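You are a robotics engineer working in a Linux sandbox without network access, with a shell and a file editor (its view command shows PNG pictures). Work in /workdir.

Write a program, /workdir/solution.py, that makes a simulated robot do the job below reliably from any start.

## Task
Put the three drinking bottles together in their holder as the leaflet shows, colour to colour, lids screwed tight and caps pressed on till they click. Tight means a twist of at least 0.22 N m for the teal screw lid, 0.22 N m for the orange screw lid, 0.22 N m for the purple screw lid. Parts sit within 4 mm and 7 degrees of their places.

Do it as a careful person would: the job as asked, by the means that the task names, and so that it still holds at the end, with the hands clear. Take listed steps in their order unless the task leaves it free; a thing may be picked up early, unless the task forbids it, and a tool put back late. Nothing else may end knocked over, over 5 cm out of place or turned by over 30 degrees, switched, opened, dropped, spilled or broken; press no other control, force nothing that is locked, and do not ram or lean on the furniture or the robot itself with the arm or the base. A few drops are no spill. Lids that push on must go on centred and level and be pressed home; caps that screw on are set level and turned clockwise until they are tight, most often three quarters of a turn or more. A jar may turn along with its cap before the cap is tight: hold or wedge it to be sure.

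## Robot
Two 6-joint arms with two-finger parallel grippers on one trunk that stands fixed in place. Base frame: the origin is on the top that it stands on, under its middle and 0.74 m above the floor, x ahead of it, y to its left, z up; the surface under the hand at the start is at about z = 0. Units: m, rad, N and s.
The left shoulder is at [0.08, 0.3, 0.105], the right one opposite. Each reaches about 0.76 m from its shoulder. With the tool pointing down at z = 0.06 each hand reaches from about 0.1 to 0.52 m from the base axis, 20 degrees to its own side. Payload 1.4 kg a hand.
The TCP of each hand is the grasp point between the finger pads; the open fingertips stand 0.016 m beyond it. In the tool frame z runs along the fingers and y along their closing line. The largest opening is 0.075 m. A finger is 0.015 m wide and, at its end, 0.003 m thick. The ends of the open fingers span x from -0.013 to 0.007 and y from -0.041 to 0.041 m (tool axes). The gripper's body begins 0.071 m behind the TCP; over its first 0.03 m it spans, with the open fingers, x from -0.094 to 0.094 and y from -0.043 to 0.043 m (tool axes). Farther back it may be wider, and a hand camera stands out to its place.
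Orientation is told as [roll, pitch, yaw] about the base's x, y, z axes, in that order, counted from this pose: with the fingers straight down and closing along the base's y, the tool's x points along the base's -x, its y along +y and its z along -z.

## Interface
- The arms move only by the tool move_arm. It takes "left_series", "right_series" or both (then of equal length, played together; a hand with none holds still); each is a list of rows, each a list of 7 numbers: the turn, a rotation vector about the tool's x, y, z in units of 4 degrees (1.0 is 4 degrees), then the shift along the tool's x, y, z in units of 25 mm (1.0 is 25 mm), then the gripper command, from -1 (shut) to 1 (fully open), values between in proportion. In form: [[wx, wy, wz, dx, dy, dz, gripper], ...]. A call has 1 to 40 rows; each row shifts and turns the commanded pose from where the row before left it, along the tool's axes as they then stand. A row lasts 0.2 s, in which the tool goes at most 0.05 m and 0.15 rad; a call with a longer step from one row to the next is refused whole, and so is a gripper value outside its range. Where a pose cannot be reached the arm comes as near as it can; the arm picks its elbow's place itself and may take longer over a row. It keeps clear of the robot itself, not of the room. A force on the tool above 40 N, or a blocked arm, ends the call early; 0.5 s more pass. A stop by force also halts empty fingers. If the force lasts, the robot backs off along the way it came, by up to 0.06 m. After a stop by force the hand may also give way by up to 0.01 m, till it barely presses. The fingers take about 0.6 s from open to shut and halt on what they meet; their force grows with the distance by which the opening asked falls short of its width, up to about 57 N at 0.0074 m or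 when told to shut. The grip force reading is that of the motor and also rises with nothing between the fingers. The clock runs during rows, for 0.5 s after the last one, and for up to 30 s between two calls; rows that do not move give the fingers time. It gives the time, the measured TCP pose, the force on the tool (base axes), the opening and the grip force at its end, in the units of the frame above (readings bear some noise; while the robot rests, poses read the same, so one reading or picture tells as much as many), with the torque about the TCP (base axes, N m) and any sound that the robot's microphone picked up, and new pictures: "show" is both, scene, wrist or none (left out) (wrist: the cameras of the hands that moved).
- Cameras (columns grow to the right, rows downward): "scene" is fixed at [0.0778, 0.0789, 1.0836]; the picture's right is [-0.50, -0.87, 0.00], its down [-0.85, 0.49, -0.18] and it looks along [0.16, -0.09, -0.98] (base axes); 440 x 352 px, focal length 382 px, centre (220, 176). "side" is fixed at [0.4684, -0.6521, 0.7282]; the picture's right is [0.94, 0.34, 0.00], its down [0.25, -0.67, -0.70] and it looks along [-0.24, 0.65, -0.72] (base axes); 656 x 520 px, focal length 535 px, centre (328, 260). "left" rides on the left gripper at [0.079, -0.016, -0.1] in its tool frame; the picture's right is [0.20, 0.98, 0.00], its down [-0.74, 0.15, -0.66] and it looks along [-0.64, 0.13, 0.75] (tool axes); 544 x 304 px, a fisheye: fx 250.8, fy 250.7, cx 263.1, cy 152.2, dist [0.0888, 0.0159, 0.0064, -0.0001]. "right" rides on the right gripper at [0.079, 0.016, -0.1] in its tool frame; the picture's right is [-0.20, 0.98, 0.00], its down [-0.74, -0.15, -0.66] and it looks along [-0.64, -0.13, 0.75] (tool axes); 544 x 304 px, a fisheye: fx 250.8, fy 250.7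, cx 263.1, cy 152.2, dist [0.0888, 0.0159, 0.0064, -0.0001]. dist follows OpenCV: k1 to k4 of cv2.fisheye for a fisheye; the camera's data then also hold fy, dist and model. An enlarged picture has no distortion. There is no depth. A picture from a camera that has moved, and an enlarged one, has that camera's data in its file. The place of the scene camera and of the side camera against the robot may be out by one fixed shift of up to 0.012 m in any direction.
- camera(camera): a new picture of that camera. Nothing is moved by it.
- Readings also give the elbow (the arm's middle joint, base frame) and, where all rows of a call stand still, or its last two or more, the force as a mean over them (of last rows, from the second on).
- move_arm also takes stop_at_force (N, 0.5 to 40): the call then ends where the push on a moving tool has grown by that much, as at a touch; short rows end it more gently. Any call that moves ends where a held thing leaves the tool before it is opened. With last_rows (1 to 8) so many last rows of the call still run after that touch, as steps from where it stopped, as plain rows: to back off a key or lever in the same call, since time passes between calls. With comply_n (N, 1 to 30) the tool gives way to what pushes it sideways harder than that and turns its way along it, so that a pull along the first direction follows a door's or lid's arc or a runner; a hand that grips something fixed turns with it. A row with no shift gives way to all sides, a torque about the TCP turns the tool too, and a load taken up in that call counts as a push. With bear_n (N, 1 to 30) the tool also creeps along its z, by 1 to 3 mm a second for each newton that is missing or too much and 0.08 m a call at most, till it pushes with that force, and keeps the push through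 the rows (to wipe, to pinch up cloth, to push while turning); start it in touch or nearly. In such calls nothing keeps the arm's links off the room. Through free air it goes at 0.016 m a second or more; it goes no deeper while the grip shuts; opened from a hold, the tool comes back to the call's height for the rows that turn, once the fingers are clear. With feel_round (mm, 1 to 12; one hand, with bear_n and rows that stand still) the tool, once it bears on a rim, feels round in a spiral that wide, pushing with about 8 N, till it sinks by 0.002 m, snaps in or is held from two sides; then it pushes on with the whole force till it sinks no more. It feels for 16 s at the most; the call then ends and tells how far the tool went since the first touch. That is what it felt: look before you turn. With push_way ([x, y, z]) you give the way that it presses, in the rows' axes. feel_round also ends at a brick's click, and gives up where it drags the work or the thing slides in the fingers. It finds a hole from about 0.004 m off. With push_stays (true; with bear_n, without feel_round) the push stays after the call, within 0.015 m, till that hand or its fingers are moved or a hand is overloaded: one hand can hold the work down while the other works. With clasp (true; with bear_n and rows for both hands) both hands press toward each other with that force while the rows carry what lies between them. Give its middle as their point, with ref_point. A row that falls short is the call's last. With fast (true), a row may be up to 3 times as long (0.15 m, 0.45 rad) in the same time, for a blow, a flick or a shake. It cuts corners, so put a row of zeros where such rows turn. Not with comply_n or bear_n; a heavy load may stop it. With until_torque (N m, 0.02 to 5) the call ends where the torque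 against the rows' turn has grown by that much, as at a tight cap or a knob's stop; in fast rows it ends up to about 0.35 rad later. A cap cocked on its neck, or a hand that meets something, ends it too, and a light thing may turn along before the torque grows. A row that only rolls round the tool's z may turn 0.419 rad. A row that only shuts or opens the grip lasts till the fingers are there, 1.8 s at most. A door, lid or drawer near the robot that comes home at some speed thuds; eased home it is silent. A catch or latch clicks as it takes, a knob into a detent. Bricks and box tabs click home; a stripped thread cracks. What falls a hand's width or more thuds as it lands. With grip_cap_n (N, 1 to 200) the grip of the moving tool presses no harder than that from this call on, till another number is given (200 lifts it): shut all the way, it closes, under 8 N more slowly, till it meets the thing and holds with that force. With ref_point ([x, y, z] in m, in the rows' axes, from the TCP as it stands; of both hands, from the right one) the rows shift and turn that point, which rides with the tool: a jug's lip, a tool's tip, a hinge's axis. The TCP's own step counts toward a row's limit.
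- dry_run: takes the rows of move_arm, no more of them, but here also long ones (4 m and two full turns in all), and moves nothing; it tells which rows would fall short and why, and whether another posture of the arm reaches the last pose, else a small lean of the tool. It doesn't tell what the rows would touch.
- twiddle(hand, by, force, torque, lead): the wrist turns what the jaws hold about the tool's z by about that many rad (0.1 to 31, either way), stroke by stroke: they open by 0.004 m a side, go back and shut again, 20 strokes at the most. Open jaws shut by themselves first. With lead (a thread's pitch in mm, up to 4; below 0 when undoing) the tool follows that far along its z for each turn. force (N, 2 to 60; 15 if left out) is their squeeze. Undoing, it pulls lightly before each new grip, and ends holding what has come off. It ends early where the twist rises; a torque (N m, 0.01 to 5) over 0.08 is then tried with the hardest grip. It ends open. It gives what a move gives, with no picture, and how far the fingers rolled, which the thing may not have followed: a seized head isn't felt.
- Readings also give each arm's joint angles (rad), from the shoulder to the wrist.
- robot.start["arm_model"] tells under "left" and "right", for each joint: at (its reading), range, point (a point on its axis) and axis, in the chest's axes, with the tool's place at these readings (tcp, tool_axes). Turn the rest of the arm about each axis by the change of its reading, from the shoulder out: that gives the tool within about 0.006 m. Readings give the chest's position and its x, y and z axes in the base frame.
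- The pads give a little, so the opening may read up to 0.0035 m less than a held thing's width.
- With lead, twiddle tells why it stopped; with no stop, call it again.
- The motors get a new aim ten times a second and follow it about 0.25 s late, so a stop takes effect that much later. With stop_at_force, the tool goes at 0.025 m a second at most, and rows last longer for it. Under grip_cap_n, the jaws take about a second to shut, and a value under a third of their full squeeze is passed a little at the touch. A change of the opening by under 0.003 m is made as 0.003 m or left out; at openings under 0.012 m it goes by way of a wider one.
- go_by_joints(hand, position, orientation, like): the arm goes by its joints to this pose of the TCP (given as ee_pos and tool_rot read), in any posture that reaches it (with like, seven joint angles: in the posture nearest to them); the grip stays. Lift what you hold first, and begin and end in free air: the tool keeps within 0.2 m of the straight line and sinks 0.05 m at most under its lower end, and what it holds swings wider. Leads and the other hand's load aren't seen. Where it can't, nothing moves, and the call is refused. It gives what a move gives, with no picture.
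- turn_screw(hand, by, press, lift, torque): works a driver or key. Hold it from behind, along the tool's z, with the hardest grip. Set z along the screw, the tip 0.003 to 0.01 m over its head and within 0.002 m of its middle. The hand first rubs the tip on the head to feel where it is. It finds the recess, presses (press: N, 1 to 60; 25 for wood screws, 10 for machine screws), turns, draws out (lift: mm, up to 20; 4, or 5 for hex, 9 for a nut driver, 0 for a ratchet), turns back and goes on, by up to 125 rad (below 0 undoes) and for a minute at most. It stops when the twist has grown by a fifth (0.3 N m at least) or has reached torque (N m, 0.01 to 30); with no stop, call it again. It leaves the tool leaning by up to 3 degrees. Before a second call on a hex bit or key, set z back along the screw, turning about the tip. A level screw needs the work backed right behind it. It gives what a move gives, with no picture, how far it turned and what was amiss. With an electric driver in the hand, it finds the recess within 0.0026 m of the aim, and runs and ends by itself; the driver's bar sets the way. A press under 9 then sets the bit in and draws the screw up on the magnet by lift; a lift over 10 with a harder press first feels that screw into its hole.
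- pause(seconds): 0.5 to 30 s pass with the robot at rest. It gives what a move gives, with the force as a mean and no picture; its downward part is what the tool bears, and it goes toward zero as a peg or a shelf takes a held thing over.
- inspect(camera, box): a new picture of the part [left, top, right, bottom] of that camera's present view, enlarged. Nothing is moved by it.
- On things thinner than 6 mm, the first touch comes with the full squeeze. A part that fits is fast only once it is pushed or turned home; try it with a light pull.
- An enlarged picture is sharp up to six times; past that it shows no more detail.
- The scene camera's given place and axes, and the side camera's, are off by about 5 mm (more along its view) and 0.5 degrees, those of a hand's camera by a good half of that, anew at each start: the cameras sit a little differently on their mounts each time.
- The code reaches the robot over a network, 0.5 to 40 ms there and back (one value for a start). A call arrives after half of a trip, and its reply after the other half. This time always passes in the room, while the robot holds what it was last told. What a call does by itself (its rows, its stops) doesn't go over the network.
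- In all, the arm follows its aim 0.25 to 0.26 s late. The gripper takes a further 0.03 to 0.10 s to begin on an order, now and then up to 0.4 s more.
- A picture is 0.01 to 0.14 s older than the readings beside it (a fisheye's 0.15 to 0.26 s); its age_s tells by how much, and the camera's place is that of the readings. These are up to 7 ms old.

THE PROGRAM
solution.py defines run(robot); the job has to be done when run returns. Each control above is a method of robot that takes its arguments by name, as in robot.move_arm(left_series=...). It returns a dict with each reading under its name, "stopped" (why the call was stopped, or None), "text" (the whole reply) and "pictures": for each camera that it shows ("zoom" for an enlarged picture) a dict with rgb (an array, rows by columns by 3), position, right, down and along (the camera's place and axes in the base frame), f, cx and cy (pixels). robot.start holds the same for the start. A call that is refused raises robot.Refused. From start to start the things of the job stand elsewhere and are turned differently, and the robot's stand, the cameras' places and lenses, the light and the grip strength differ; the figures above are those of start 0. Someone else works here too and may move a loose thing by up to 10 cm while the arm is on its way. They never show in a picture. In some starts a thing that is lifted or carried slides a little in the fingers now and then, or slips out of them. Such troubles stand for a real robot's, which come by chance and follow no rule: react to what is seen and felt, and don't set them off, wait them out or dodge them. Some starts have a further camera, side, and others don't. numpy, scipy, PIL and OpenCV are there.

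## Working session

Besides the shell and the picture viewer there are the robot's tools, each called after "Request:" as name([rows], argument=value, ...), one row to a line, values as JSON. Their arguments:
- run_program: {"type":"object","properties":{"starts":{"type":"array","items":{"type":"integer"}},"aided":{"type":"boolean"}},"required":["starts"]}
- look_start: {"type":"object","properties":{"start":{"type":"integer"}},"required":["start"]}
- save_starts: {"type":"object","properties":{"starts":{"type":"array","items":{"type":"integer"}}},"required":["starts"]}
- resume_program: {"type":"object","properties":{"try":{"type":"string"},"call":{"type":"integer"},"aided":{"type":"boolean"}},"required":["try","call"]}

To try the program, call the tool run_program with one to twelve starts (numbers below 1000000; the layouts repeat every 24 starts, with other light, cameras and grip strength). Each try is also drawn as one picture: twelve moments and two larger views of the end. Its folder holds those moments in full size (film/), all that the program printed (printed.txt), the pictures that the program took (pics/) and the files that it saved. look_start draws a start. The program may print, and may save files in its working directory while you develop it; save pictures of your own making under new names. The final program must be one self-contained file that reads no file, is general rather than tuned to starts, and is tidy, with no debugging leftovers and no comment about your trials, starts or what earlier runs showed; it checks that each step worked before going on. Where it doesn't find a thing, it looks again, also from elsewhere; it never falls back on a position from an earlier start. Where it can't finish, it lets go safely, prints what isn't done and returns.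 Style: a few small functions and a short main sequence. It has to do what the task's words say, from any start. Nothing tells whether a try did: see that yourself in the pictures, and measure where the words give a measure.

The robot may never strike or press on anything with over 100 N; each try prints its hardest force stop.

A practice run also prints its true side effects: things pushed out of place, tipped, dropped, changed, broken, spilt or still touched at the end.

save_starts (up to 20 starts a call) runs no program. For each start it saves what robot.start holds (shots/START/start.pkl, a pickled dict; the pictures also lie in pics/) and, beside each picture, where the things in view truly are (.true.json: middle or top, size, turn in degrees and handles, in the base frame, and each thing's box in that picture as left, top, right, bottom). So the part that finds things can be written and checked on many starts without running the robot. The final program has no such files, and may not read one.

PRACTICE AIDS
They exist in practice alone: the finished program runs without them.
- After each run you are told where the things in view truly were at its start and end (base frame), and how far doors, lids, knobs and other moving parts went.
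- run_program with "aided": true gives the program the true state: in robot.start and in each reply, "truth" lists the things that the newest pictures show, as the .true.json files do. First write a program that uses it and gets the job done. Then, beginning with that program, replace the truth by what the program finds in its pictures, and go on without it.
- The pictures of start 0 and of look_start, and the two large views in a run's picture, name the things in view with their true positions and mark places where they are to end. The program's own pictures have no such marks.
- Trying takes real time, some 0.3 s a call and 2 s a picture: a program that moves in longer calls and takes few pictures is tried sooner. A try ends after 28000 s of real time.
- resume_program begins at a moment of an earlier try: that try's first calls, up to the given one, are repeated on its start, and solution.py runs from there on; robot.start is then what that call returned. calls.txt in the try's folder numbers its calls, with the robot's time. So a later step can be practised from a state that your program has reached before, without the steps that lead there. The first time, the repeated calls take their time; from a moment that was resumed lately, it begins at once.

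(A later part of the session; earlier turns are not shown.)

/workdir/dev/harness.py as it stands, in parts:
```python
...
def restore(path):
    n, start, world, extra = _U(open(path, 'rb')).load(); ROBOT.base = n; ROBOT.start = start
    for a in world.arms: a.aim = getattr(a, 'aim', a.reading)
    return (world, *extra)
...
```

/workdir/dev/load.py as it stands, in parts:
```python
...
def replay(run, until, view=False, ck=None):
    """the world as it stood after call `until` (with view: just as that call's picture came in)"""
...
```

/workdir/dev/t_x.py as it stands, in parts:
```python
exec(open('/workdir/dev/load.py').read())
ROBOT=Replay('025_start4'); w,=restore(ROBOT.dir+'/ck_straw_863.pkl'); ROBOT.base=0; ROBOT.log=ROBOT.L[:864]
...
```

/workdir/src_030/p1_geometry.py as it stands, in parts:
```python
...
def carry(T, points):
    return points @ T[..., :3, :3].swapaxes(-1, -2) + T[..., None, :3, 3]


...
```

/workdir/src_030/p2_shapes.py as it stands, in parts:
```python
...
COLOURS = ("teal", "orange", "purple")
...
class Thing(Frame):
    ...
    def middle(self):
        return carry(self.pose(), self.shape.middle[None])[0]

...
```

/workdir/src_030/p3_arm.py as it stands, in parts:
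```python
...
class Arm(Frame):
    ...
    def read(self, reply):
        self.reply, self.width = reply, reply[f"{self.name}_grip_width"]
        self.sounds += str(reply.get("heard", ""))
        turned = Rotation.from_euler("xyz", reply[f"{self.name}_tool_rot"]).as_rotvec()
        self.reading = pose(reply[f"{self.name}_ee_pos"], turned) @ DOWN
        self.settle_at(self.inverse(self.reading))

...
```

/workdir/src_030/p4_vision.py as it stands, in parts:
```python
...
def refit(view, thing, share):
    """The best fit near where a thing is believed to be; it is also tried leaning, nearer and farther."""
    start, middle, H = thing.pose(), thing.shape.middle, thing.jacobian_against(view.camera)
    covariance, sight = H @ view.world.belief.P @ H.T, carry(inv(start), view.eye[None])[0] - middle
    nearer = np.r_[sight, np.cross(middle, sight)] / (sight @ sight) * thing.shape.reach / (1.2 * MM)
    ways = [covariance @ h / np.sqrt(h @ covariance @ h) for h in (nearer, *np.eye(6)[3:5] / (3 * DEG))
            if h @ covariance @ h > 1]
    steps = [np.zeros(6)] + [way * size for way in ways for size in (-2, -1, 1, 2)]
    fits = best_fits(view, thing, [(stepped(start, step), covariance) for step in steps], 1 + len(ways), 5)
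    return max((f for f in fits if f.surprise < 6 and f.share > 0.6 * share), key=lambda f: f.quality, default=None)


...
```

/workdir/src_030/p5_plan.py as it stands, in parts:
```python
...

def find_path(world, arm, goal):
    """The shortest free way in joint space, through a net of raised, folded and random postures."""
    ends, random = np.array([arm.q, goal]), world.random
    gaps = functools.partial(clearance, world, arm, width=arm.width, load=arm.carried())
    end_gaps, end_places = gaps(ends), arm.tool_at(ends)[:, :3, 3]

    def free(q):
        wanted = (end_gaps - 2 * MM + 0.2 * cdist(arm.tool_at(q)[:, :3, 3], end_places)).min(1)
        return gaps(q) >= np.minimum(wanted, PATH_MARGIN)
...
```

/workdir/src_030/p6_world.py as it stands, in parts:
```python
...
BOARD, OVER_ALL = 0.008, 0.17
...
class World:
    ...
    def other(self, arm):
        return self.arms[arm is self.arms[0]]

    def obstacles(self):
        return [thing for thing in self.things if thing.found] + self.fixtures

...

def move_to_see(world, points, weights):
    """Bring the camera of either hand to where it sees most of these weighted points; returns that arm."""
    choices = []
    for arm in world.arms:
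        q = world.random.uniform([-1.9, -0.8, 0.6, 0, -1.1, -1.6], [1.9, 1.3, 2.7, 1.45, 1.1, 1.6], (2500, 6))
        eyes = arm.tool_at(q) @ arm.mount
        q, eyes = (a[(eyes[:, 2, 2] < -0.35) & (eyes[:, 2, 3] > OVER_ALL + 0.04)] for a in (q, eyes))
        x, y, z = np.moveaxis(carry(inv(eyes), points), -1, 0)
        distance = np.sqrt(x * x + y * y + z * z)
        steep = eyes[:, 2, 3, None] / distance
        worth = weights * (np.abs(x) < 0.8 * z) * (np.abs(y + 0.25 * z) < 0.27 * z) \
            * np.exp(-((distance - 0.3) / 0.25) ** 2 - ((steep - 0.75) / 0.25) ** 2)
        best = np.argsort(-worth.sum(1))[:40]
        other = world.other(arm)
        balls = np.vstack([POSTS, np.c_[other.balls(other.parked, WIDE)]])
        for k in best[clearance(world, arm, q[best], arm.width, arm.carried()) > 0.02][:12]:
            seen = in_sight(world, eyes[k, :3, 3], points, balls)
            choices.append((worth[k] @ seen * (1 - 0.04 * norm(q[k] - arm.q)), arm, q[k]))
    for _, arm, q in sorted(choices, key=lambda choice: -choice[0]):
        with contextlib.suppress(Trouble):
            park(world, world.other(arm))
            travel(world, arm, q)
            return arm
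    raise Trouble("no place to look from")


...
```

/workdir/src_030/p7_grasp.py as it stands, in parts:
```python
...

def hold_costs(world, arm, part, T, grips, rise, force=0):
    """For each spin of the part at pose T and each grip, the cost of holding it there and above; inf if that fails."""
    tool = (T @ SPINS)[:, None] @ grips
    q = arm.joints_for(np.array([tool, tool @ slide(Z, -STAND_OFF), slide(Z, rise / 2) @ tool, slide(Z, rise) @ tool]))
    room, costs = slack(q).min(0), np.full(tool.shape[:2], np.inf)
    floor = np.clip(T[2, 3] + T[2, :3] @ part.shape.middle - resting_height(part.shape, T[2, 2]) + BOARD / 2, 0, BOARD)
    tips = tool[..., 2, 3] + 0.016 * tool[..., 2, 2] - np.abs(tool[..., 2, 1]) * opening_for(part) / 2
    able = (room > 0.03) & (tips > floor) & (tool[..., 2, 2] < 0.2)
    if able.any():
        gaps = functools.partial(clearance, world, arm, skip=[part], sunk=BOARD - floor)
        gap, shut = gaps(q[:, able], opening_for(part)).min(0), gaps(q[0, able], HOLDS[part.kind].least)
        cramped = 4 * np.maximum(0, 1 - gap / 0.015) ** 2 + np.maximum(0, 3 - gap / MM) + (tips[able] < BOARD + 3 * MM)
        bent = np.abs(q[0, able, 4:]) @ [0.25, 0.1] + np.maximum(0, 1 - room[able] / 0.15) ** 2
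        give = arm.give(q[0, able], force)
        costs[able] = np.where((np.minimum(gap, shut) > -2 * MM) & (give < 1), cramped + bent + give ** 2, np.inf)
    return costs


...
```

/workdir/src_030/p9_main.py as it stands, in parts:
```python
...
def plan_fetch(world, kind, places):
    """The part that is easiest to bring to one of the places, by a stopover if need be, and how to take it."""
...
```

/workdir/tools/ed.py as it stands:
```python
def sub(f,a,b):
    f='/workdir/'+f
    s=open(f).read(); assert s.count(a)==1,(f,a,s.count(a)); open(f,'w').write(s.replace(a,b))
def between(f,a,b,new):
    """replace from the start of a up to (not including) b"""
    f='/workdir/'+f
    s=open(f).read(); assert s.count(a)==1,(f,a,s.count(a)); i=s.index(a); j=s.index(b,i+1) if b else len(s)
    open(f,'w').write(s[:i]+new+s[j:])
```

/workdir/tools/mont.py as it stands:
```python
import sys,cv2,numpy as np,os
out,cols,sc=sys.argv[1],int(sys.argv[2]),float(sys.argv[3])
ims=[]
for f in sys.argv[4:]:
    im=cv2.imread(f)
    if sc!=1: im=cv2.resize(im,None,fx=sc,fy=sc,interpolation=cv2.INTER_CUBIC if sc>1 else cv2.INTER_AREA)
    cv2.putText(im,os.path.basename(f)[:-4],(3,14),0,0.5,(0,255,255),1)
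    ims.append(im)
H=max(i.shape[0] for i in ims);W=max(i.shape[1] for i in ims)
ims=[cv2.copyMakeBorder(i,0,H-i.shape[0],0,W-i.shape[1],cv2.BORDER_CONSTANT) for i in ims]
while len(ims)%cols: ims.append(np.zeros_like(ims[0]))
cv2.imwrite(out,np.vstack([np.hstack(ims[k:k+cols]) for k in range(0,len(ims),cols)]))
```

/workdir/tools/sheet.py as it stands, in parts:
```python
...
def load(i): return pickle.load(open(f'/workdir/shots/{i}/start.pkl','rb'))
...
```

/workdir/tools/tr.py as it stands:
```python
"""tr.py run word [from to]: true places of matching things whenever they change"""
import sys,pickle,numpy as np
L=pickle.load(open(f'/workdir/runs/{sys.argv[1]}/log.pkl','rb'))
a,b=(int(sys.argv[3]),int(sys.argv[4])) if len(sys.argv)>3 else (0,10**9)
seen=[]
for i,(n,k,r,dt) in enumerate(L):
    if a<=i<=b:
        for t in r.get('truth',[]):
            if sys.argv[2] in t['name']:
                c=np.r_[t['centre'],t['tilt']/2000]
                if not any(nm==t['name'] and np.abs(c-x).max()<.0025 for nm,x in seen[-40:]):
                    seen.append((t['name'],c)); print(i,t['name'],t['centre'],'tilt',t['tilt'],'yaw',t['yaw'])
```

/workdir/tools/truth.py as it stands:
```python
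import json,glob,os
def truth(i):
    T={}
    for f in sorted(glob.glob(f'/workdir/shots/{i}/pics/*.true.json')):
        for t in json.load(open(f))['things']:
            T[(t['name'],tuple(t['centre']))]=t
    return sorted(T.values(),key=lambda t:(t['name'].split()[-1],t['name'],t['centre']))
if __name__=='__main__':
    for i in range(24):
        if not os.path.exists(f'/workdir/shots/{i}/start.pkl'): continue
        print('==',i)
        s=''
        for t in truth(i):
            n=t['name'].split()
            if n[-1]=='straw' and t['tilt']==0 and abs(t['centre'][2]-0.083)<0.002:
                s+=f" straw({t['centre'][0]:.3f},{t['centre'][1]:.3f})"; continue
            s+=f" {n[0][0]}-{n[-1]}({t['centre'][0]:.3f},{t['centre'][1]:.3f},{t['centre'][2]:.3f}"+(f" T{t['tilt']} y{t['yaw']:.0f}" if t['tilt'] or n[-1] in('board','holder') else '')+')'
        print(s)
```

View /workdir/view/m.png

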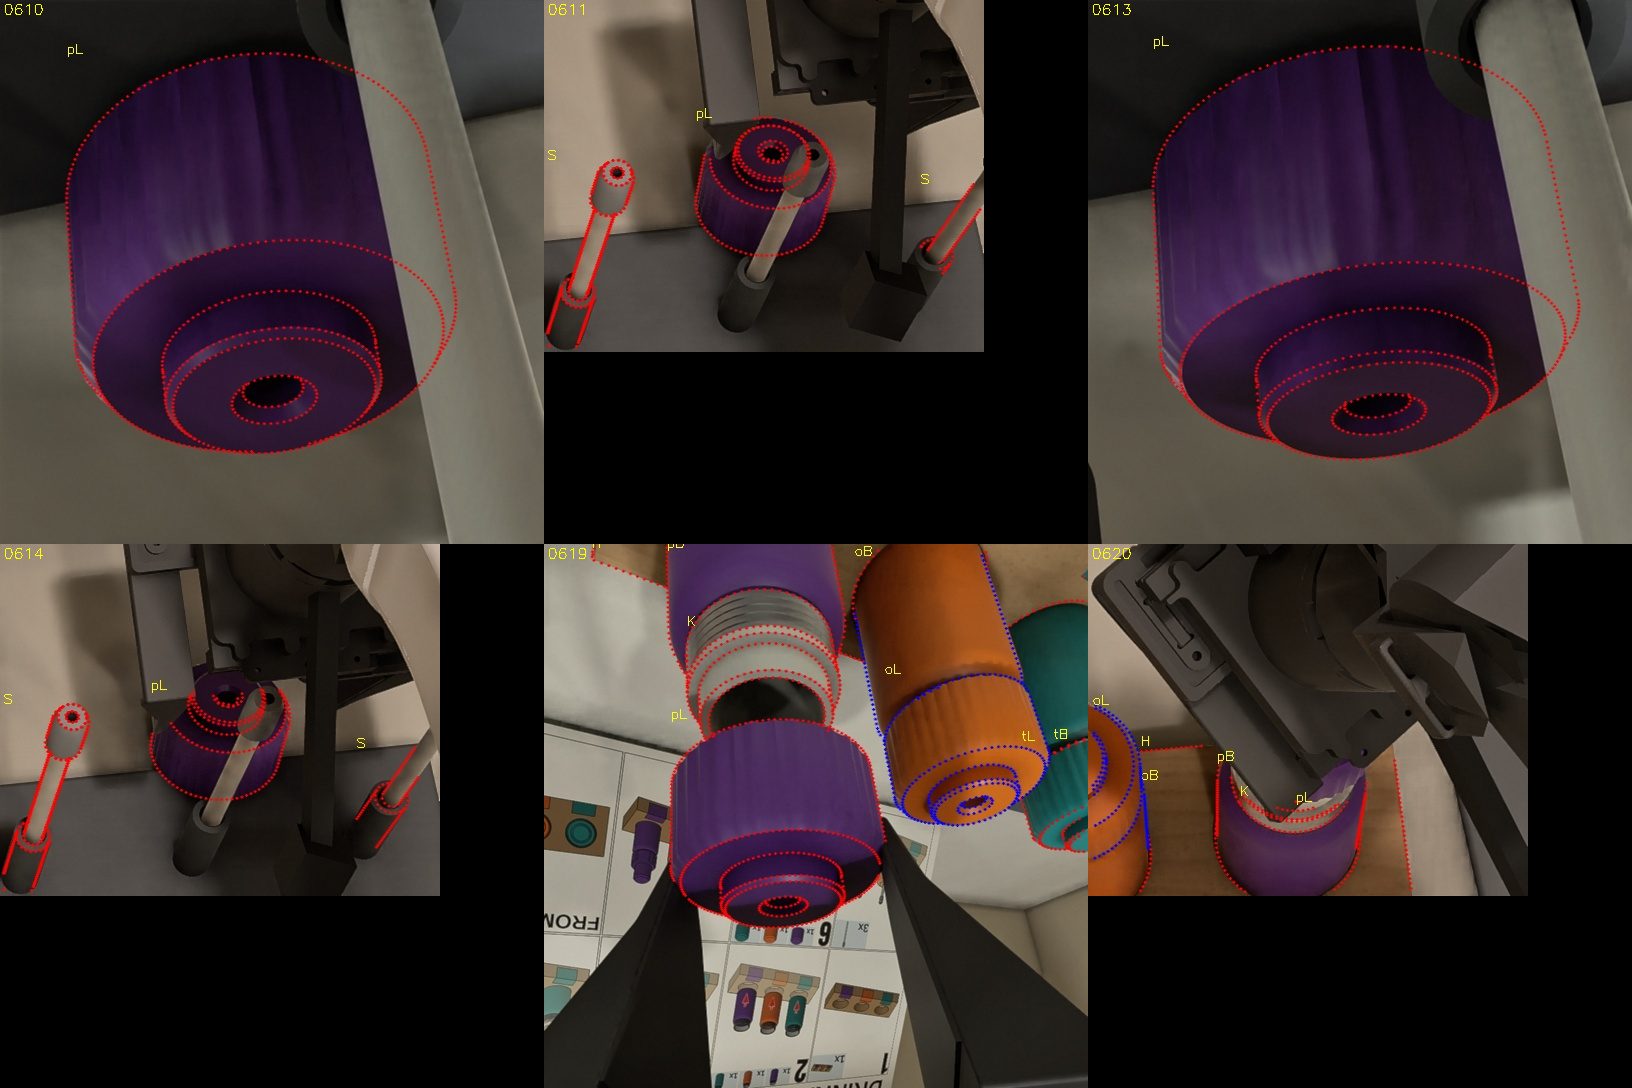

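```bash
cd /workdir; sed -n 1,30p runs/030_start23/notes.txt | cut -c1-500; python tools/mont.py view/m.png 2 1.3 runs/030_start23/ov/0031.jpg runs/030_start23/ov/0032.jpg
```

```text
[1]   move left 17 err [2.4 1.5 0.6] [ 0.1 -0.1 -0.1] F [0.6, -0.1, 0.0] T [0.02, 0.0, -0.02] w 0.0749  
[2]   move right 21 err [ 0.5 -1.4  0.8] [-0.3 -0.   0.4] F [0.6, -0.3, 0.7] T [-0.04, -0.02, 0.02] w 0.0749  
[2] checkpoint bottle_2
[11]   see scene 
[11]   found U[0.321 0.381 0.025]z1.00 S[ 0.478 -0.365  0.079]z1.00 tC[ 0.234 -0.272  0.027]z0.94 tB[0.511 0.289 0.061]z1.00 S[ 0.476 -0.209  0.079]z1.00 tL[ 0.37  -0.382  0.022]z1.00 pC[ 0.299 -0.212  0.022]z1.00 U[0.321 0.228 0.026]z1.00 K[0.322 0.305 0.042]z1.00 pL[ 0.532 -0.304  0.028]z0.97 H[0.354 0.013 0.017]z1.00 oB[0.406 0.202 0.061]z1.00 pB[0.401 0.34  0.061]z1.00 K[0.274 0.219 0.042]z1.00 oL[ 0.413 -0.245  0.023]z1.00 K[0.187 0.344 0.041]z1.00 oC[ 0.237 -0.37   0.028]z0.93 lost missing
[12]   see scene pL:60 S:65 S:48
[13]   move right 20 err [-0.6 -0.1 -0.3] [ 0.4  0.1 -0.6] F [-0.3, 0.0, 1.2] T [-0.01, 0.03, -0.03] w 0.0749  
[14]   see hand pL:62 S:56
[15]   see scene pB:92 K:68 K:77 U:49 U!:29
[16]   see scene oL:69 S!:29
[17]   see scene H:50
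[18]   see scene tL:hid
[19]   move right 6 err [ 0.5 -1.   1.3] [-0.2 -0.3 -0.4] F [-0.3, 1.1, 1.6] T [-0.04, -0.03, -0.05] w 0.0749  
[20]   see hand tL:66
[21]   see scene oB:72
[22]   see scene H:50
[23]   move right 7 err [-1.   0.2 -2.9] [-0.1  0.3  0.5] F [-2.5, 0.8, 1.0] T [-0.05, 0.03, -0.1] w 0.0749  
[24]   see hand H:65 oB:91 pC:81 U:69
[25]   move right 29 err [ 0.4 -0.3  2.9] [-0.3  0.3  0.3] F [0.8, 0.7, 0.7] T [-0.02, 0.0, 0.02] w 0.0749  
[26]   move left 15 err [-2.8 -1.6 -0.8] [-0.3  0.3  0.3] F [1.3, 0.4, -0.3] T [-0.01, 0.01, -0.03] w 0.0749  
[27]   see hand oB:82 pB:74 K:74 U:43 U:52
[28]   move left 18 err [-1.3  3.   0.2] [-0.1 -0.7 -0.1] F [-0.8, 1.0, 0.7] T [0.04, 0.01, -0.04] w 0.0749  
[29]   see hand tL:73 oL:66 tC:74 oC:76 pC:73
[30]   move left 16 err [-2.1 -2.6 -5.2] [ 0.5  1.1 -0.2] F [-0.2, 0.4, -1.1] T [0.01, -0.04, -0.01] w 0.0749  
[31]   see hand H:81 oL:71 pL:61 S:68 tC:74 oC:68 pC:84
[31]   found S[ 0.467 -0.216  0.082]z1.00 lost missing
[32]   see scene oL:63 pL:59 S:64 S:66
[33]   move left 22 err [ 1.   0.7 -1.6] [-0.  -0.7  0. ] F [0.5, 0.1, 1.4] T [-0.01, 0.02, -0.02] w 0.0749  
[33] plan orange bottle 0.011035688540933654 left [ 0.4735 -0.1607 -0.866   0.      0.      0.078 ] [-0.0003 -0.0042  1.      0.3944  0.1961  0.0075]
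[35]   move left 15 err [-1.1 -1.4  1.3] [-0.2 -0.2  0.1] F [0.5, 0.3, -0.8] T [0.0, -0.01, -0.02] w 0.0721  
```

View /workdir/view/m.png

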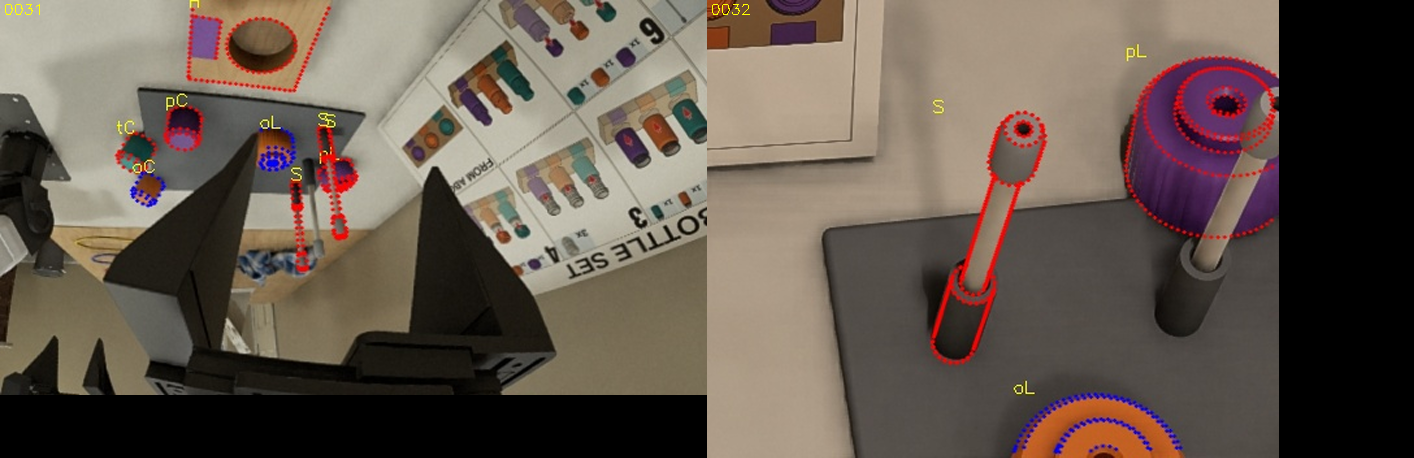

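```bash
cd /workdir; export OMP_NUM_THREADS=1 OPENBLAS_NUM_THREADS=1; PYTHONPATH=tools python - <<'E'
from ed import *
sub('src/p4_vision.py','''    """The best fit near where a thing is believed to be; it is also tried leaning, nearer and farther."""''',
'''    """The best fit near where a thing is believed to be, and not on another of its kind.

    It is also tried leaning, nearer and farther.
    """''')
sub('src/p4_vision.py','''    return max((f for f in fits if f.surprise < 6 and f.share > 0.6 * share), key=lambda f: f.quality, default=None)''',
'''    twins = [other.middle() for other in view.world.obstacles() if other.kind == thing.kind and other is not thing]
    fits = [fit for fit in fits if fit.surprise < 6 and fit.share > 0.6 * share
            and all(norm(carry(fit.pose, middle[None]) - twin) > 0.03 for twin in twins)]
    return max(fits, key=lambda fit: fit.quality, default=None)''')
E
cat > dev/t_mem.py <<'E'
import resource,sys,tracemalloc
exec(open('/workdir/dev/load.py').read())
def rss(): return resource.getrusage(resource.RUSAGE_SELF).ru_maxrss/1024
print('start',rss())
import functools
tracemalloc.start()
def wrap(name):
    f=globals()[name]
    def g(*a,**k):
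        tracemalloc.reset_peak(); c0=tracemalloc.get_traced_memory()[0]; r=f(*a,**k); p=tracemalloc.get_traced_memory()[1]
        PK[name]=max(PK.get(name,0),(p-c0)/1e6); return r
    globals()[name]=g
PK={}
for n in ('hold_costs','find_path','search','move_to_see'): wrap(n)
os.environ['QUIET']='1'
for run,until,ck in (('030_start17',60,2),):
    w=replay(run,until,ck=ck); print(rss(),PK, tracemalloc.get_traced_memory()[0]/1e6)
w,=restore('/workdir/runs/030_start16/ck_cap_941.pkl'); w.floor=BOARD
plan_fetch(w,'cap',w.places['cap']); print(rss(),PK)
w,=restore('/workdir/runs/030_start16/ck_straw_749.pkl'); w.floor=BOARD
plan_fetch(w,'straw',w.places['straw']); print(rss(),PK)
E
SRC=src_030 python dev/t_mem.py
```

```text
start 96.359375
615.8203125 {'search': 322.655921, 'find_path': 5.071338, 'move_to_see': 31.201969, 'hold_costs': 182.355608} 56.12915
673.5390625 {'search': 322.655921, 'find_path': 5.071338, 'move_to_see': 31.201969, 'hold_costs': 454.626702}
673.5390625 {'search': 322.655921, 'find_path': 5.071338, 'move_to_see': 31.201969, 'hold_costs': 454.626702}
```

```bash
cd /workdir; for s in 4 13 16 30 36 42 9 17 20 28 43; do echo == $s; grep "TROUBLE\|peck\|set aside\|found.*lost [A-Za-z]* .*missing" runs/030_start$s/notes.txt | grep -v "lost missing" | cut -c1-200; grep "confirm.*False" runs/030_start$s/notes.txt | cut -c1-100; done
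```

```text
== 4
[136] set aside [[ 0.9032 -0.4293  0.    ]
[179] peck 22.912310674069932 0.0025
[183] peck 22.34678813764011 0.004
[187] peck 24.682571266381046 None
[204] peck 25.232133859912366 0.0025
[209] peck 23.94666108611255 0.004
[214] peck 23.260034552191694 None
[234] peck 23.411937228841346 0.0025
[238] peck 23.570721683303788 0.004
[242] peck 23.493053513712077 None
[581] peck 12.850893216658568 0.0025
== 13
[125] set aside [[-0.4427 -0.8967  0.    ]
== 16
[103] peck 23.118349384558027 0.0025
[138] set aside [[ 0.7705 -0.6374  0.    ]
[316] set aside [[ 0.1116 -0.9913  0.0698]
== 30
[58] peck 22.404494603677676 0.0025
[110] peck 22.517924566124417 0.0025
[114] peck 21.69729232406751 0.004
[164] peck 26.22850364674306 0.0025
[168] peck 22.18863833462154 0.004
[172] peck 26.051813841390913 None
[191] peck 22.402604440912082 0.0025
[195] peck 26.457668060542378 0.004
[200] peck 21.86867009977994 None
[249] TROUBLE the basket or a thing beside it does not show where it was
== 36
[104] peck 21.974745405124125 0.0025
[108] peck 21.62820078196165 0.004
[112] peck 25.31313160549166 None
[127] peck 22.45545539550095 0.0025
== 42
[35] TROUBLE the left arm did not get there: stopped in row 4 (left hand): the held thing left the tool; the commanded pose is now the measured one
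[182]   found oB[0.487 0.25  0.062]z1.00 lost tB missing tB
[182] TROUBLE the orange bottle or a thing beside it does not show where it was
[315] TROUBLE the orange bottle or a thing beside it does not show where it was
[360] peck 22.953565603386117 0.0025
[365] peck 21.73005650728548 0.004
[370] peck 21.330071455294775 None
[423] set aside [[0.88   0.475  0.    ]
[507] set aside [[-0.5004 -0.8658  0.    ]
[1019] peck 12.930501199891975 0.0025
== 9
== 17
[42]   found lost U missing K
== 20
[420] confirm purple lid False [0.1725 0.0513 0.0475] [('teal screw lid', [0.373, -0.258, 0.026], -9
== 28
[113] peck 22.410515780134897 0.0025
[147] set aside [[ 0.5074 -0.8617  0.    ]
[331] TROUBLE the basket does not show in the fingers
== 43
[103] TROUBLE the left arm did not get there: stopped in row 4 (left hand): the held thing left the tool; the commanded pose is now the measured one
[177] peck 23.100962129697397 0.0025
[181] peck 21.45125828424024 0.004
[187] peck 19.911850868120617 None
[241] set aside [[0.6296 0.7769 0.    ]
[320] set aside [[-0.0403 -0.9992  0.    ]
[501] set aside [[ 0.1349 -0.9884  0.0698]
[843] peck 13.210863336165252 0.0025
```

```bash
cd /workdir; python tools/tr.py 030_start4 "" 160 262 | cut -c1-330 | grep -v "see scene" | head -130
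```

```text
160 teal drinking bottle [0.184, 0.118, 0.029] tilt 90 yaw -115.0
160 white fruit basket [0.173, 0.428, 0.037] tilt 0 yaw -155.0
160 white straw [0.456, -0.107, 0.083] tilt 0 yaw -89.0
160 orange drinking bottle [0.351, 0.108, 0.065] tilt 0 yaw -135.0
160 white fruit basket [0.248, 0.398, 0.045] tilt 0 yaw 88.0
160 white straw [0.457, -0.183, 0.083] tilt 0 yaw -89.0
160 purple drinking bottle [0.35, 0.021, 0.065] tilt 0 yaw -160.0
160 white fruit basket [0.255, 0.214, 0.021] tilt 86 yaw 1.0
160 white straw [0.46, -0.259, 0.083] tilt 2 yaw -92.0
160 teal screw lid [0.358, -0.283, 0.026] tilt 0 yaw 164.0
160 teal dust cap [0.245, -0.26, 0.026] tilt 0 yaw -167.0
160 orange screw lid [0.368, -0.081, 0.026] tilt 0 yaw -14.0
160 orange dust cap [0.214, -0.177, 0.023] tilt 17 yaw 117.0
160 purple screw lid [0.518, -0.224, 0.023] tilt 12 yaw 120.0
160 purple dust cap [0.294, -0.122, 0.026] tilt 0 yaw -127.0
160 wooden bottle holder [0.34, 0.108, 0.017] tilt 0 yaw -90.0
165 teal drinking bottle [0.184, 0.116, 0.078] tilt 90 yaw -115.0
166 teal drinking bottle [0.347, 0.196, 0.122] tilt 2 yaw -101.0
169 teal drinking bottle [0.349, 0.197, 0.099] tilt 1 yaw -101.0
170 teal drinking bottle [0.349, 0.195, 0.093] tilt 1 yaw -101.0
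174 teal drinking bottle [0.35, 0.196, 0.09] tilt 1 yaw -101.0
175 teal drinking bottle [0.349, 0.194, 0.087] tilt 1 yaw -101.0
188 teal drinking bottle [0.346, 0.193, 0.09] tilt 4 yaw -103.0
205 teal drinking bottle [0.349, 0.193, 0.09] tilt 1 yaw -101.0
228 teal drinking bottle [0.348, 0.197, 0.096] tilt 1 yaw -102.0
262 teal drinking bottle [0.35, 0.195, 0.083] tilt 1 yaw -102.0
```

```bash
cd /workdir; awk -F'[][]' '$2>=150 && $2<=275' runs/030_start4/notes.txt | cut -c1-200 | grep -v "see scene" | head -130
```

```text
[154] plan teal bottle 5.098187451766087 right [ 0.6196  0.7065 -0.342  -0.0043 -0.0049  0.0804] [ 0.9061 -0.4209  0.0437  0.1314  0.1416  0.0263]
[156]   move right 24 err [ 1.  -4.2  0.1] [ 0.3 -0.1  0.1] F [0.2, 0.6, 0.7] T [-0.02, 0.0, 0.02] w 0.0719  
[157]   see hand tB:71 K:65
[159]   move right 2 err [ 0.8  1.4 -0.6] [-0.2 -0.1 -0.3] F [-1.1, -0.8, 0.9] T [-0.04, -0.03, -0.01] w 0.0719  
[160]   see hand tB:66 K:60
[162]   move right 2 err [-1.2  0.6  1.9] [-0.1 -0.1 -0. ] F [-1.5, -1.8, 0.0] T [-0.06, 0.06, -0.01] w 0.0719  
[163]   move right 1 err [-0.   1.2 -0.6] [-0.1 -0.1 -0.1] F [-0.8, -0.6, 0.8] T [-0.1, -0.02, -0.03] w 0.0719  
[164] width 0.0572 49.8
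[165]   move right 4 err [-0.4 -2.7 -9.7] [-1.4  0.4  0.3] F [-0.8, 0.0, -1.7] T [0.04, -0.04, 0.04] w 0.0572  
[166]   move right 19 err [-0.3 -0.8  4.5] [0.3 0.6 0.6] F [1.0, 0.7, -0.8] T [-0.02, 0.03, 0.0] w 0.0572  
[167]   see hand H:hid tB:76 oB:60
[169]   move right 2 err [0.1 1.2 1.6] [ 0.2  0.1 -0.1] F [0.0, -1.3, 0.4] T [-0.02, 0.07, 0.02] w 0.0572  
[170]   move right 1 err [-0.1 -0.  -2.2] [-0.   0.1 -0. ] F [0.5, 1.0, -0.6] T [-0.03, -0.01, 0.01] w 0.0572  
[171]   see hand H:hid tB:76 oB:71
[172] line up [ 0.5635 30.4565  0.2613]
[173]   move right 1 err [ 0.2 -0.7  2. ] [-0.1 -0.1 -0.1] F [0.3, 0.7, -0.8] T [0.02, 0.01, 0.0] w 0.0572  
[174]   move right 1 err [-0.4  0.6  1. ] [-0.  -0.2 -0. ] F [2.5, 9.1, -1.0] T [-0.1, 0.08, 0.09] w 0.0572  
[175]   move right 1 err [ 0.  -0.8 -0.7] [ 0.  -0.  -0.1] F [-0.3, -1.9, -1.1] T [0.0, 0.0, 0.03] w 0.0572  
[176]   move right 1 err [ 1.  -0.7  2.6] [ 0.1 -0.1 -0.1] F [-0.8, -1.3, -0.7] T [-0.04, 0.05, 0.0] w 0.0572  
[177]   move right 1 err [-0.  -0.5  2.8] [ 0.1 -0.2  0.1] F [-2.3, -2.2, 0.6] T [-0.05, 0.12, 0.09] w 0.0572  
[178]   move right 1 err [ 0.2 -0.4  2.8] [ 0.1 -0.2 -0.1] F [-1.0, -2.7, 1.4] T [-0.11, 0.17, 0.06] w 0.0572  
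[179]   move right 1 err [-0.  -0.1  2.9] [-0.1 -0.3  0.1] F [-0.8, -2.4, 1.5] T [-0.11, 0.2, 0.09] w 0.0572  
[179] peck 22.912310674069932 0.0025
[180]   move right 33 err [ 1.6  0.5 -9.4] [-0.   0.1 -0.4] F [0.1, -2.8, -1.9] T [0.02, -0.03, 0.02] w 0.0572  
[181]   move right 1 err [1.2 0.3 3. ] [ 0.1 -0.3  0. ] F [-0.1, 1.8, 0.9] T [-0.14, 0.02, 0.07] w 0.0572  
[182]   move right 1 err [ 1.1 -0.2  2.6] [ 0.4 -0.3 -0.5] F [0.0, -2.2, -0.4] T [0.02, 0.0, 0.02] w 0.0572  
[183]   move right 1 err [ 0.8 -0.3  2.8] [ 0.5 -0.4 -0.2] F [1.9, -2.0, 0.2] T [0.03, -0.01, 0.07] w 0.0572  
[183] peck 22.34678813764011 0.004
[184]   move right 33 err [-1.6  0.2 -4.5] [-0.7  0.9  0.5] F [-0.6, -10.9, -1.4] T [0.04, 0.02, 0.07] w 0.0572  
[185]   move right 1 err [0.4 0.3 2.1] [ 0.3 -0.2 -0.2] F [0.4, -0.6, -0.5] T [0.02, 0.01, 0.03] w 0.0572  
[186]   move right 1 err [0.7 0.1 2.6] [ 0.3 -0.3 -0. ] F [0.2, -0.5, 0.5] T [-0.05, -0.01, 0.03] w 0.0572  
[187]   move right 1 err [ 0.9 -0.1  2.7] [ 0.4 -0.4 -0.3] F [1.0, -1.3, 0.7] T [-0.01, -0.02, 0.0] w 0.0572  
[187] peck 24.682571266381046 None
[188]   move right 1 err [-3.  -1.4 -9.1] [-1.4  1.   0.2] F [-0.6, -7.4, -1.5] T [0.04, -0.07, -0.05] w 0.0572  
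[189]   see hand H:hid tB:81 oB:72
[190] trial [ 7.2772 27.2537  3.2988] [('teal drinking bottle', [0.346, 0.193, 0.09], -103.0, 4), ('orange drinking bottle', [0.351, 0.108, 0.065], -135.0, 0), ('purple drinking bottle', [0.35, 0.021,
[191]   move right 1 err [-0.2  0.9 -5.8] [-0.6  0.4  0.3] F [1.0, 5.0, -0.2] T [-0.11, 0.04, 0.06] w 0.0572  
[192]   see hand H:hid tB:77 oB:72
[193] line up [ 1.0374 27.4535  0.8674]
[194]   move right 1 err [-0.8 -0.2 -5. ] [-0.5  0.3  0.6] F [-0.1, 3.1, -1.2] T [-0.02, -0.01, -0.04] w 0.0572  
[195]   move right 1 err [-0.9  0.7 -0.5] [ 0.1  0.1 -0. ] F [0.8, 6.1, -1.7] T [-0.02, 0.03, -0.01] w 0.0572  
[196]   move right 1 err [-0.3  0.4  0.1] [ 0.   0.1 -0. ] F [0.7, 2.1, -1.6] T [0.0, -0.03, -0.01] w 0.0572  
[197]   see hand H:hid tB:76 oB:71
[198] line up [ 0.9319 31.3628  0.1123]
[199]   move right 1 err [-0.3 -0.3  1.1] [0.1 0.  0. ] F [-0.2, 2.5, -1.7] T [-0.01, 0.0, -0.01] w 0.0572  
[200]   move right 1 err [0.  0.2 3.2] [ 0.3 -0.  -0. ] F [-0.2, 1.7, -1.2] T [-0.04, -0.01, -0.04] w 0.0572  
[201]   move right 1 err [0.1 0.3 1.3] [ 0.4 -0.1  0.1] F [0.0, 2.9, -0.2] T [-0.09, -0.01, -0.06] w 0.0572  
[202]   move right 1 err [-0.3  0.5  2.3] [ 0.2 -0.2 -0.2] F [-0.6, -1.4, 0.0] T [0.01, 0.01, -0.01] w 0.0572  
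[203]   move right 1 err [-0.3  0.6  2.5] [ 0.1 -0.2  0.2] F [-0.1, -0.4, 1.0] T [-0.02, -0.04, -0.02] w 0.0572  
[204]   move right 1 err [ 0.8 -0.3  1.4] [ 0.1 -0.3 -0.2] F [-0.3, -1.4, -0.3] T [0.07, 0.01, 0.0] w 0.0572  
[204] peck 25.232133859912366 0.0025
[205]   move right 33 err [-0.3 -1.7 -6.1] [-0.6  0.5  0.5] F [-0.7, -3.4, -1.8] T [-0.02, -0.01, -0.01] w 0.0572  
[206]   move right 1 err [ 0.4 -0.7  1.7] [-0.   0.2 -0.3] F [-1.2, -1.4, -1.1] T [0.0, 0.0, -0.05] w 0.0572  
[207]   move right 1 err [ 0.4 -0.1  1.7] [ 0.1 -0.1 -0.2] F [0.6, -0.3, -0.3] T [-0.04, 0.04, 0.05] w 0.0572  
[208]   move right 1 err [0.6 0.2 2.7] [ 0.2 -0.2 -0.2] F [1.0, -0.4, 0.5] T [-0.06, 0.1, 0.06] w 0.0572  
[209]   move right 1 err [0.4 0.1 2.9] [ 0.2 -0.3 -0. ] F [0.0, 0.5, 1.9] T [-0.08, 0.1, 0.08] w 0.0572  
[209] peck 23.94666108611255 0.004
[210]   move right 33 err [-0.4 -0.  -6.9] [-0.2  0.3  0.3] F [-1.3, -3.4, -1.6] T [0.04, 0.0, -0.01] w 0.0572  
[211]   move right 1 err [0.1 0.4 2.3] [ 0.1 -0.1  0.1] F [-0.1, -5.3, 0.5] T [-0.02, 0.06, 0.07] w 0.0572  
[212]   move right 1 err [0.2 0.2 1.6] [ 0.2 -0.2 -0.1] F [1.0, 4.5, 1.4] T [-0.12, 0.14, 0.1] w 0.0572  
[213]   move right 1 err [0.5 0.  2.7] [ 0.1 -0.2 -0. ] F [-0.3, -0.5, 0.4] T [-0.07, 0.14, 0.1] w 0.0572  
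[214]   move right 1 err [ 0.6 -0.5  2.6] [ 0.3 -0.2 -0.5] F [-0.8, -7.3, -1.4] T [-0.02, 0.04, 0.06] w 0.0572  
[214] peck 23.260034552191694 None
[215]   move right 1 err [-0.6 -1.7 -9. ] [-0.7  0.3  0.1] F [0.9, -4.0, -1.6] T [0.0, -0.08, -0.07] w 0.0572  
[216]   see hand H:hid tB:82 oB:73
[217] trial [ 3.0638 27.513   0.8893] [('teal drinking bottle', [0.349, 0.193, 0.09], -102.0, 2), ('orange drinking bottle', [0.351, 0.108, 0.065], -135.0, 0), ('purple drinking bottle', [0.35, 0.021,
[218]   move right 1 err [-0.8  0.8 -1.8] [-0.2  0.2  0.2] F [-0.2, -0.8, -1.2] T [-0.06, -0.01, -0.02] w 0.0572  
[219]   move right 1 err [-0.6  0.8 -3. ] [-0.2  0.5  0.1] F [0.7, 2.9, -1.3] T [-0.02, 0.0, -0.07] w 0.0572  
[220]   move right 1 err [-0.2  0.8 -3.3] [-0.2  0.2  0.3] F [0.4, 2.4, -2.1] T [-0.01, 0.01, 0.02] w 0.0572  
[221]   see hand H:hid tB:79 oB:72
[222] line up [ 1.0645 27.9963  0.2986]
[223]   move right 1 err [-0.7 -0.6 -0.4] [-0.1  0.1 -0.1] F [0.3, 0.5, -2.3] T [0.06, 0.02, -0.01] w 0.0572  
[224]   move right 1 err [-0.5 -0.1  1.6] [ 0.1 -0.   0. ] F [0.2, -0.9, -2.0] T [0.01, 0.02, -0.02] w 0.0572  
[225]   see hand H:hid tB:83 oB:68
[226] line up [ 0.6423 33.9169  0.1847]
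[227]   move right 1 err [-0.   1.2  4.4] [ 0.5 -0.3 -0.1] F [-0.4, 0.3, -0.7] T [0.0, 0.06, -0.04] w 0.0572  
[228]   move right 1 err [0.2 0.2 0.9] [ 0.4 -0.1 -0.1] F [-0.1, 0.6, -1.4] T [-0.01, 0.0, -0.04] w 0.0572  
[229]   move right 1 err [-1.  -0.1 -0.8] [-0.4  0.1  0.4] F [-0.5, 0.7, -0.9] T [-0.02, 0.03, 0.0] w 0.0572  
[230]   move right 1 err [-0.2 -0.3  2. ] [-0.1  0.2 -0. ] F [0.2, -1.7, -0.7] T [-0.03, -0.03, -0.02] w 0.0572  
[231]   move right 1 err [0.9 0.6 2. ] [ 0.2 -0.3 -0.2] F [-1.2, -0.4, 0.2] T [-0.07, 0.03, -0.01] w 0.0572  
[232]   move right 1 err [ 1.  -0.9  1. ] [ 0.4 -0.  -0.4] F [-0.4, -1.2, -1.0] T [-0.04, 0.03, -0.04] w 0.0572  
[233]   move right 1 err [ 0.7 -0.2  1. ] [ 0.1 -0.   0. ] F [-0.9, -4.5, 0.3] T [0.06, 0.05, 0.05] w 0.0572  
[234]   move right 1 err [0.2 0.1 3. ] [ 0.1 -0.  -0. ] F [-0.2, 1.8, 1.6] T [-0.1, 0.15, 0.06] w 0.0572  
[234] peck 23.411937228841346 0.0025
[235]   move right 33 err [ 0.3 -0.9 -8.6] [-0.5  0.4  0.3] F [0.0, -2.7, -1.9] T [0.03, -0.02, 0.02] w 0.0572  
[236]   move right 1 err [0.3 0.4 2.5] [-0.1  0.  -0. ] F [0.1, 0.8, -0.1] T [-0.01, 0.07, 0.03] w 0.0572  
[237]   move right 1 err [ 0.9 -0.3  3.4] [ 0.2 -0.3 -0.2] F [0.8, 8.5, 1.0] T [-0.18, 0.2, 0.0] w 0.0572  
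[238]   move right 1 err [-0.3 -0.2  2.3] [ 0.3 -0.4 -0.3] F [0.0, -4.4, -0.4] T [0.05, 0.01, 0.02] w 0.0572  
[238] peck 23.570721683303788 0.004
[239]   move right 33 err [ 0.2 -0.3 -7. ] [-0.3  0.6  0.3] F [-0.1, -4.1, -1.6] T [0.06, -0.01, 0.03] w 0.0572  
[240]   move right 1 err [ 0.1 -0.2  1.7] [-0.1  0.1 -0.1] F [-0.1, -3.7, -0.2] T [-0.07, 0.01, 0.0] w 0.0572  
[241]   move right 1 err [-0.8  0.2  3. ] [ 0.2 -0.7 -0.1] F [0.5, 0.3, 1.8] T [-0.11, 0.08, 0.04] w 0.0572  
[242]   move right 1 err [ 0.4 -0.1  2.8] [ 0.3 -0.5 -0. ] F [-0.8, -1.4, 0.6] T [-0.06, 0.09, 0.03] w 0.0572  
[242] peck 23.493053513712077 None
[243]   move right 1 err [-0.5 -0.8 -8.9] [-0.5  0.6 -0. ] F [0.5, -1.7, -1.1] T [0.0, -0.09, -0.02] w 0.0572  
[244]   see hand H:hid tB:78 oB:72
[245] trial [ 2.4807 26.341   1.1532] [('teal drinking bottle', [0.349, 0.194, 0.089], -102.0, 2), ('orange drinking bottle', [0.351, 0.108, 0.065], -135.0, 0), ('purple drinking bottle', [0.35, 0.021
[246]   move right 1 err [-1.9  1.6 -2.3] [-0.3  0.8  0.3] F [-0.2, -0.4, -0.2] T [0.05, 0.01, -0.01] w 0.0572  
[247]   move right 1 err [-0.5  0.8 -3.7] [-0.4  0.1  0.5] F [-0.1, 3.6, -1.8] T [0.01, 0.02, 0.01] w 0.0572  
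[248]   move right 1 err [ 0.  -0.1  0.4] [ 0.3 -0.3  0.1] F [0.4, 2.4, -0.9] T [-0.01, 0.03, 0.0] w 0.0572  
[249]   see hand H:hid tB:81 oB:73
[250] line up [ 1.3848 31.7103  0.3527]
[251]   move right 1 err [-0.6 -0.9 -0.7] [-0.1  0.1 -0.1] F [0.8, 1.4, -4.7] T [0.09, -0.01, -0.09] w 0.0572  
[252]   move right 1 err [-0.7 -0.   1.6] [-0.1  0.1  0.1] F [-0.4, -0.6, -1.3] T [0.03, 0.02, 0.0] w 0.0572  
[253]   move right 1 err [0.5 0.7 3.3] [ 0.3 -0.1 -0.1] F [0.3, 5.1, 0.5] T [-0.07, 0.06, 0.0] w 0.0572  
[254]   move right 1 err [0.  0.7 1.6] [ 0.4 -0.2 -0.1] F [-0.8, 1.5, -0.2] T [-0.01, 0.03, -0.01] w 0.0572  
[255]   move right 1 err [ 0.2 -0.4  0.4] [-0.1  0.1  0.1] F [-0.8, -2.8, -1.9] T [0.06, 0.01, -0.01] w 0.0572  
[256]   see hand H:hid tB:79 oB:73
[257] line up [ 0.3934 30.6173  0.1183]
[258]   move right 1 err [-0.3  0.7  0.7] [-0.1 -0.1 -0. ] F [-1.0, 0.9, -0.7] T [-0.02, 0.05, -0.02] w 0.0572  
[259]   move right 1 err [ 1.1 -0.8 -0.6] [-0.   0.  -0.1] F [-0.1, 0.4, -0.2] T [-0.05, 0.04, -0.05] w 0.0572  
[260]   move right 1 err [0.  0.  2.1] [ 0.2 -0.  -0. ] F [-1.3, -0.3, 0.8] T [-0.11, 0.05, 0.0] w 0.0572  
[261]   move right 1 err [ 1.6 -0.8  2.7] [ 0.3 -0.1 -0.1] F [-1.7, -7.6, -0.8] T [0.03, -0.07, -0.02] w 0.0572  
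[262]   move right 1 err [-0.2  0.3  0.1] [ 0.2 -0.  -0. ] F [0.2, -1.0, -0.8] T [-0.07, 0.0, -0.01] w 0.0572  
[263]   move right 1 err [ 0.1  0.1 -2.8] [-0.4  0.3 -0.2] F [-0.4, -2.3, -1.4] T [0.05, 0.01, 0.0] w 0.0572  
[264]   see hand H:73 tB:78 oB:66
[265] trial [ 0.7582 13.7734  0.6318] [('teal drinking bottle', [0.35, 0.195, 0.077], -102.0, 1), ('orange drinking bottle', [0.351, 0.108, 0.065], -135.0, 0), ('purple drinking bottle', [0.35, 0.021,
[266]   move right 1 err [ 0.3  0.4 -0.7] [-0.3 -0.   0. ] F [-0.6, -0.4, -0.5] T [-0.01, 0.02, -0.01] w 0.0572  
[267]   move right 1 err [ 0.2 -0.5 -1.5] [ 0.1 -0.1  0.1] F [0.7, 2.0, -0.9] T [-0.01, -0.06, -0.01] w 0.0572  
[268]   move right 1 err [ 0.6 -0.3  1.8] [ 0.1 -0.1  0. ] F [-0.1, -2.4, -0.2] T [-0.05, 0.02, -0.01] w 0.0572  
[269]   move right 1 err [-0.2  0.1  0.9] [ 0.2 -0.1  0. ] F [0.4, 0.0, -0.6] T [-0.06, -0.03, 0.0] w 0.0572  
[270]   move right 1 err [0.  0.  7.2] [ 0.7 -0.4 -0.2] F [-0.4, -5.1, -0.6] T [-0.02, -0.02, 0.06] w 0.0572 push 
[271]   move right 1 err [-0.6 -0.1  0.9] [-0.1  0.1  0. ] F [2.2, 3.8, -1.0] T [-0.01, -0.02, 0.04] w 0.0572 push 
[273]   move right 4 err [0.5 2.2 0.4] [ 0.7 -0.2 -0.2] F [1.1, 2.4, -0.6] T [0.01, 0.01, -0.01] w 0.0722  
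[274]   see hand H:hid tB:68 oB:71
[275] confirm teal bottle True [0.88   0.4561 0.9721] [('teal drinking bottle', [0.349, 0.195, 0.065], -102.0, 0), ('orange drinking bottle', [0.351, 0.108, 0.065], -135.0, 0), ('purple drinking bottl
```

```bash
cd /workdir; cat > /tmp/a.py <<'E'
exec(open('/workdir/dev/load.py').read())
import collections
D=collections.defaultdict(list); V=collections.defaultdict(list)
for run in sorted(glob.glob('/workdir/runs/02[345]_start*')+glob.glob('/workdir/runs/030_start*')):
    if not os.path.exists(run+'/log.pkl'): continue
    L=pickle.load(open(run+'/log.pkl','rb'))
    cks=sorted(int(f.split('_')[-1][:-4]) for f in glob.glob(run+'/ck_basket_*.pkl'))
    if not cks: continue
    for tag,n in (('early',cks[0]),('late',len(L)-40)):
        T={}
        for l in L[n:n+(12 if tag=='early' else 40)]:
            for t in l[2].get('truth',[]) if isinstance(l[2],dict) else []: T[t['name']]=t
        H=T.get('wooden bottle holder')
        if not H: continue
        for c in COLOURS:
            b=T.get(c+' drinking bottle')
            if b and abs(b['centre'][2]-.065)<.002:
                d=np.array(b['centre'])-H['centre']; a=np.radians(H['yaw']+90)
                D[tag,c].append([d[0]*np.cos(a)+d[1]*np.sin(a),-d[0]*np.sin(a)+d[1]*np.cos(a)])
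    if '030' in run:
        for tag,pat in (('early',f'/ck_basket_{cks[0]}.pkl'),('late','/ck_cap_*.pkl')):
            f=sorted(glob.glob(run+pat))
            if f:
                w,=restore(f[0])
                for b in w.parts['bottle']: V[tag,b.colour].append(b.local[:3,3])
for k,v in sorted(D.items()):
    v=np.array(v)*1000; print('truth',k,len(v),v.mean(0).round(2),v.std(0).round(2),v.min(0).round(1),v.max(0).round(1))
for k,v in sorted(V.items()):
    v=np.array(v)*1000; print('seen',k,len(v),v.mean(0).round(2),v.std(0).round(2))
print(H)
E
python /tmp/a.py
```

```text
truth ('early', 'orange') 4 [10.5  -0.75] [0.5  0.43] [10. -1.] [11.  0.]
truth ('early', 'purple') 4 [  9.75 -86.5 ] [0.43 0.5 ] [  9. -87.] [ 10. -86.]
truth ('early', 'teal') 3 [10.   86.33] [0.82 0.47] [ 9. 86.] [11. 87.]
truth ('late', 'orange') 28 [11.12 -0.41] [5.01 3.26] [  9. -17.] [37.  1.]
truth ('late', 'purple') 28 [  9.72 -85.73] [0.68 0.7 ] [  9. -87.] [ 11.5 -85. ]
truth ('late', 'teal') 27 [11.39 86.03] [6.02 1.07] [ 9.5 82. ] [42. 87.]
seen ('early', 'orange') 9 [ 9.8  -0.51  7.94] [0.56 0.44 0.38]
seen ('early', 'purple') 9 [  9.15 -86.17   8.09] [0.42 0.59 0.78]
seen ('early', 'teal') 9 [ 9.47 86.61  7.99] [0.36 0.34 0.43]
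seen ('late', 'orange') 9 [ 9.93 -0.14  8.09] [0.4  0.4  0.21]
seen ('late', 'purple') 9 [  9.59 -86.2    7.94] [0.46 0.49 0.31]
seen ('late', 'teal') 9 [ 9.64 86.52  8.33] [0.45 0.3  0.38]
{'name': 'wooden bottle holder', 'centre': [0.341, 0.108, 0.017], 'size': [0.27, 0.104, 0.034], 'yaw': -90.0, 'tilt': 0, 'foot_top_z': [0.0, 0.034]}
```

```bash
cd /workdir; export OMP_NUM_THREADS=1 OPENBLAS_NUM_THREADS=1; grep -h "see hand H:[0-9]" runs/030_start{9,13,17,36,28}/notes.txt | awk -F'[][]' '$2<75' | head -20; for s in 9 13 17 36 28; do grep -n "see hand H:[0-9]" runs/030_start$s/notes.txt | head -3 | cut -c1-80; done; python tools/mont.py view/m.png 3 1.0 $(for s in 9 13 17 36 28 4; do n=$(grep "see hand H:[0-9]* [otp]B" runs/030_start$s/notes.txt | head -1 | awk -F'[][]' '{printf "%04d",$2}'); echo runs/030_start$s/ov/$n.jpg; done)
```

```text
[27]   see hand H:55 oB:80 oL:75 S:52
[33]   see hand H:63 oB:79 oL:72 S:45
[39]   see hand H:61 oB:78 oL:72 S:39
[50]   see hand H:60 oB:63
[27]   see hand H:55 oB:85 S:47
[32]   see hand H:64 oB:87 S:48
[39]   see hand H:63 oB:84 S:62
[50]   see hand H:63 oB:62
[32]   see hand H:84 oB:84 K:50 K:66 U:63
[35]   see hand H:83 tB:77 oB:84 pB:75 U:66
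[37]   see hand H:84 pL:68 tC:72 pC:71
[39]   see hand H:75 tC:71 pC:72
[51]   see hand H:83 oB:79 U:69
[58]   see hand H:65 oB:64 K:72 U:66
[72]   see hand H:71 oB:80 pL:79 S:60
[16]   see hand H:65 tL:66 S:54 S:61
[22]   see hand H:84 tL:69 S:62 S:66 S:61
[25]   see hand H:88 tB:74 oB:73 pB:58 K:92 U:53 U:58
[30]   see hand H:85 tB:80 oB:84 K:60 K:71 tL!:33 pL:70 U:61 U:60 U:62
[47]   see hand H:71 oB:81 oL:71 S:65
21:[27]   see hand H:55 oB:80 oL:75 S:52
27:[33]   see hand H:63 oB:79 oL:72 S:45
34:[39]   see hand H:61 oB:78 oL:72 S:39
21:[27]   see hand H:55 oB:85 S:47
26:[32]   see hand H:64 oB:87 S:48
34:[39]   see hand H:63 oB:84 S:62
20:[32]   see hand H:84 oB:84 K:50 K:66 U:63
23:[35]   see hand H:83 tB:77 oB:84 pB:75 U:66
25:[37]   see hand H:84 pL:68 tC:72 pC:71
10:[16]   see hand H:65 tL:66 S:54 S:61
16:[22]   see hand H:84 tL:69 S:62 S:66 S:61
19:[25]   see hand H:88 tB:74 oB:73 pB:58 K:92 U:53 U:58
19:[25]   see hand H:75 oB:86 S:71
22:[28]   see hand H:84 tL:59 oL:75 tC:72 oC:72 pC:68
32:[38]   see hand H:76 tB:80 oB:77 K:81 pC:69 U:52
```

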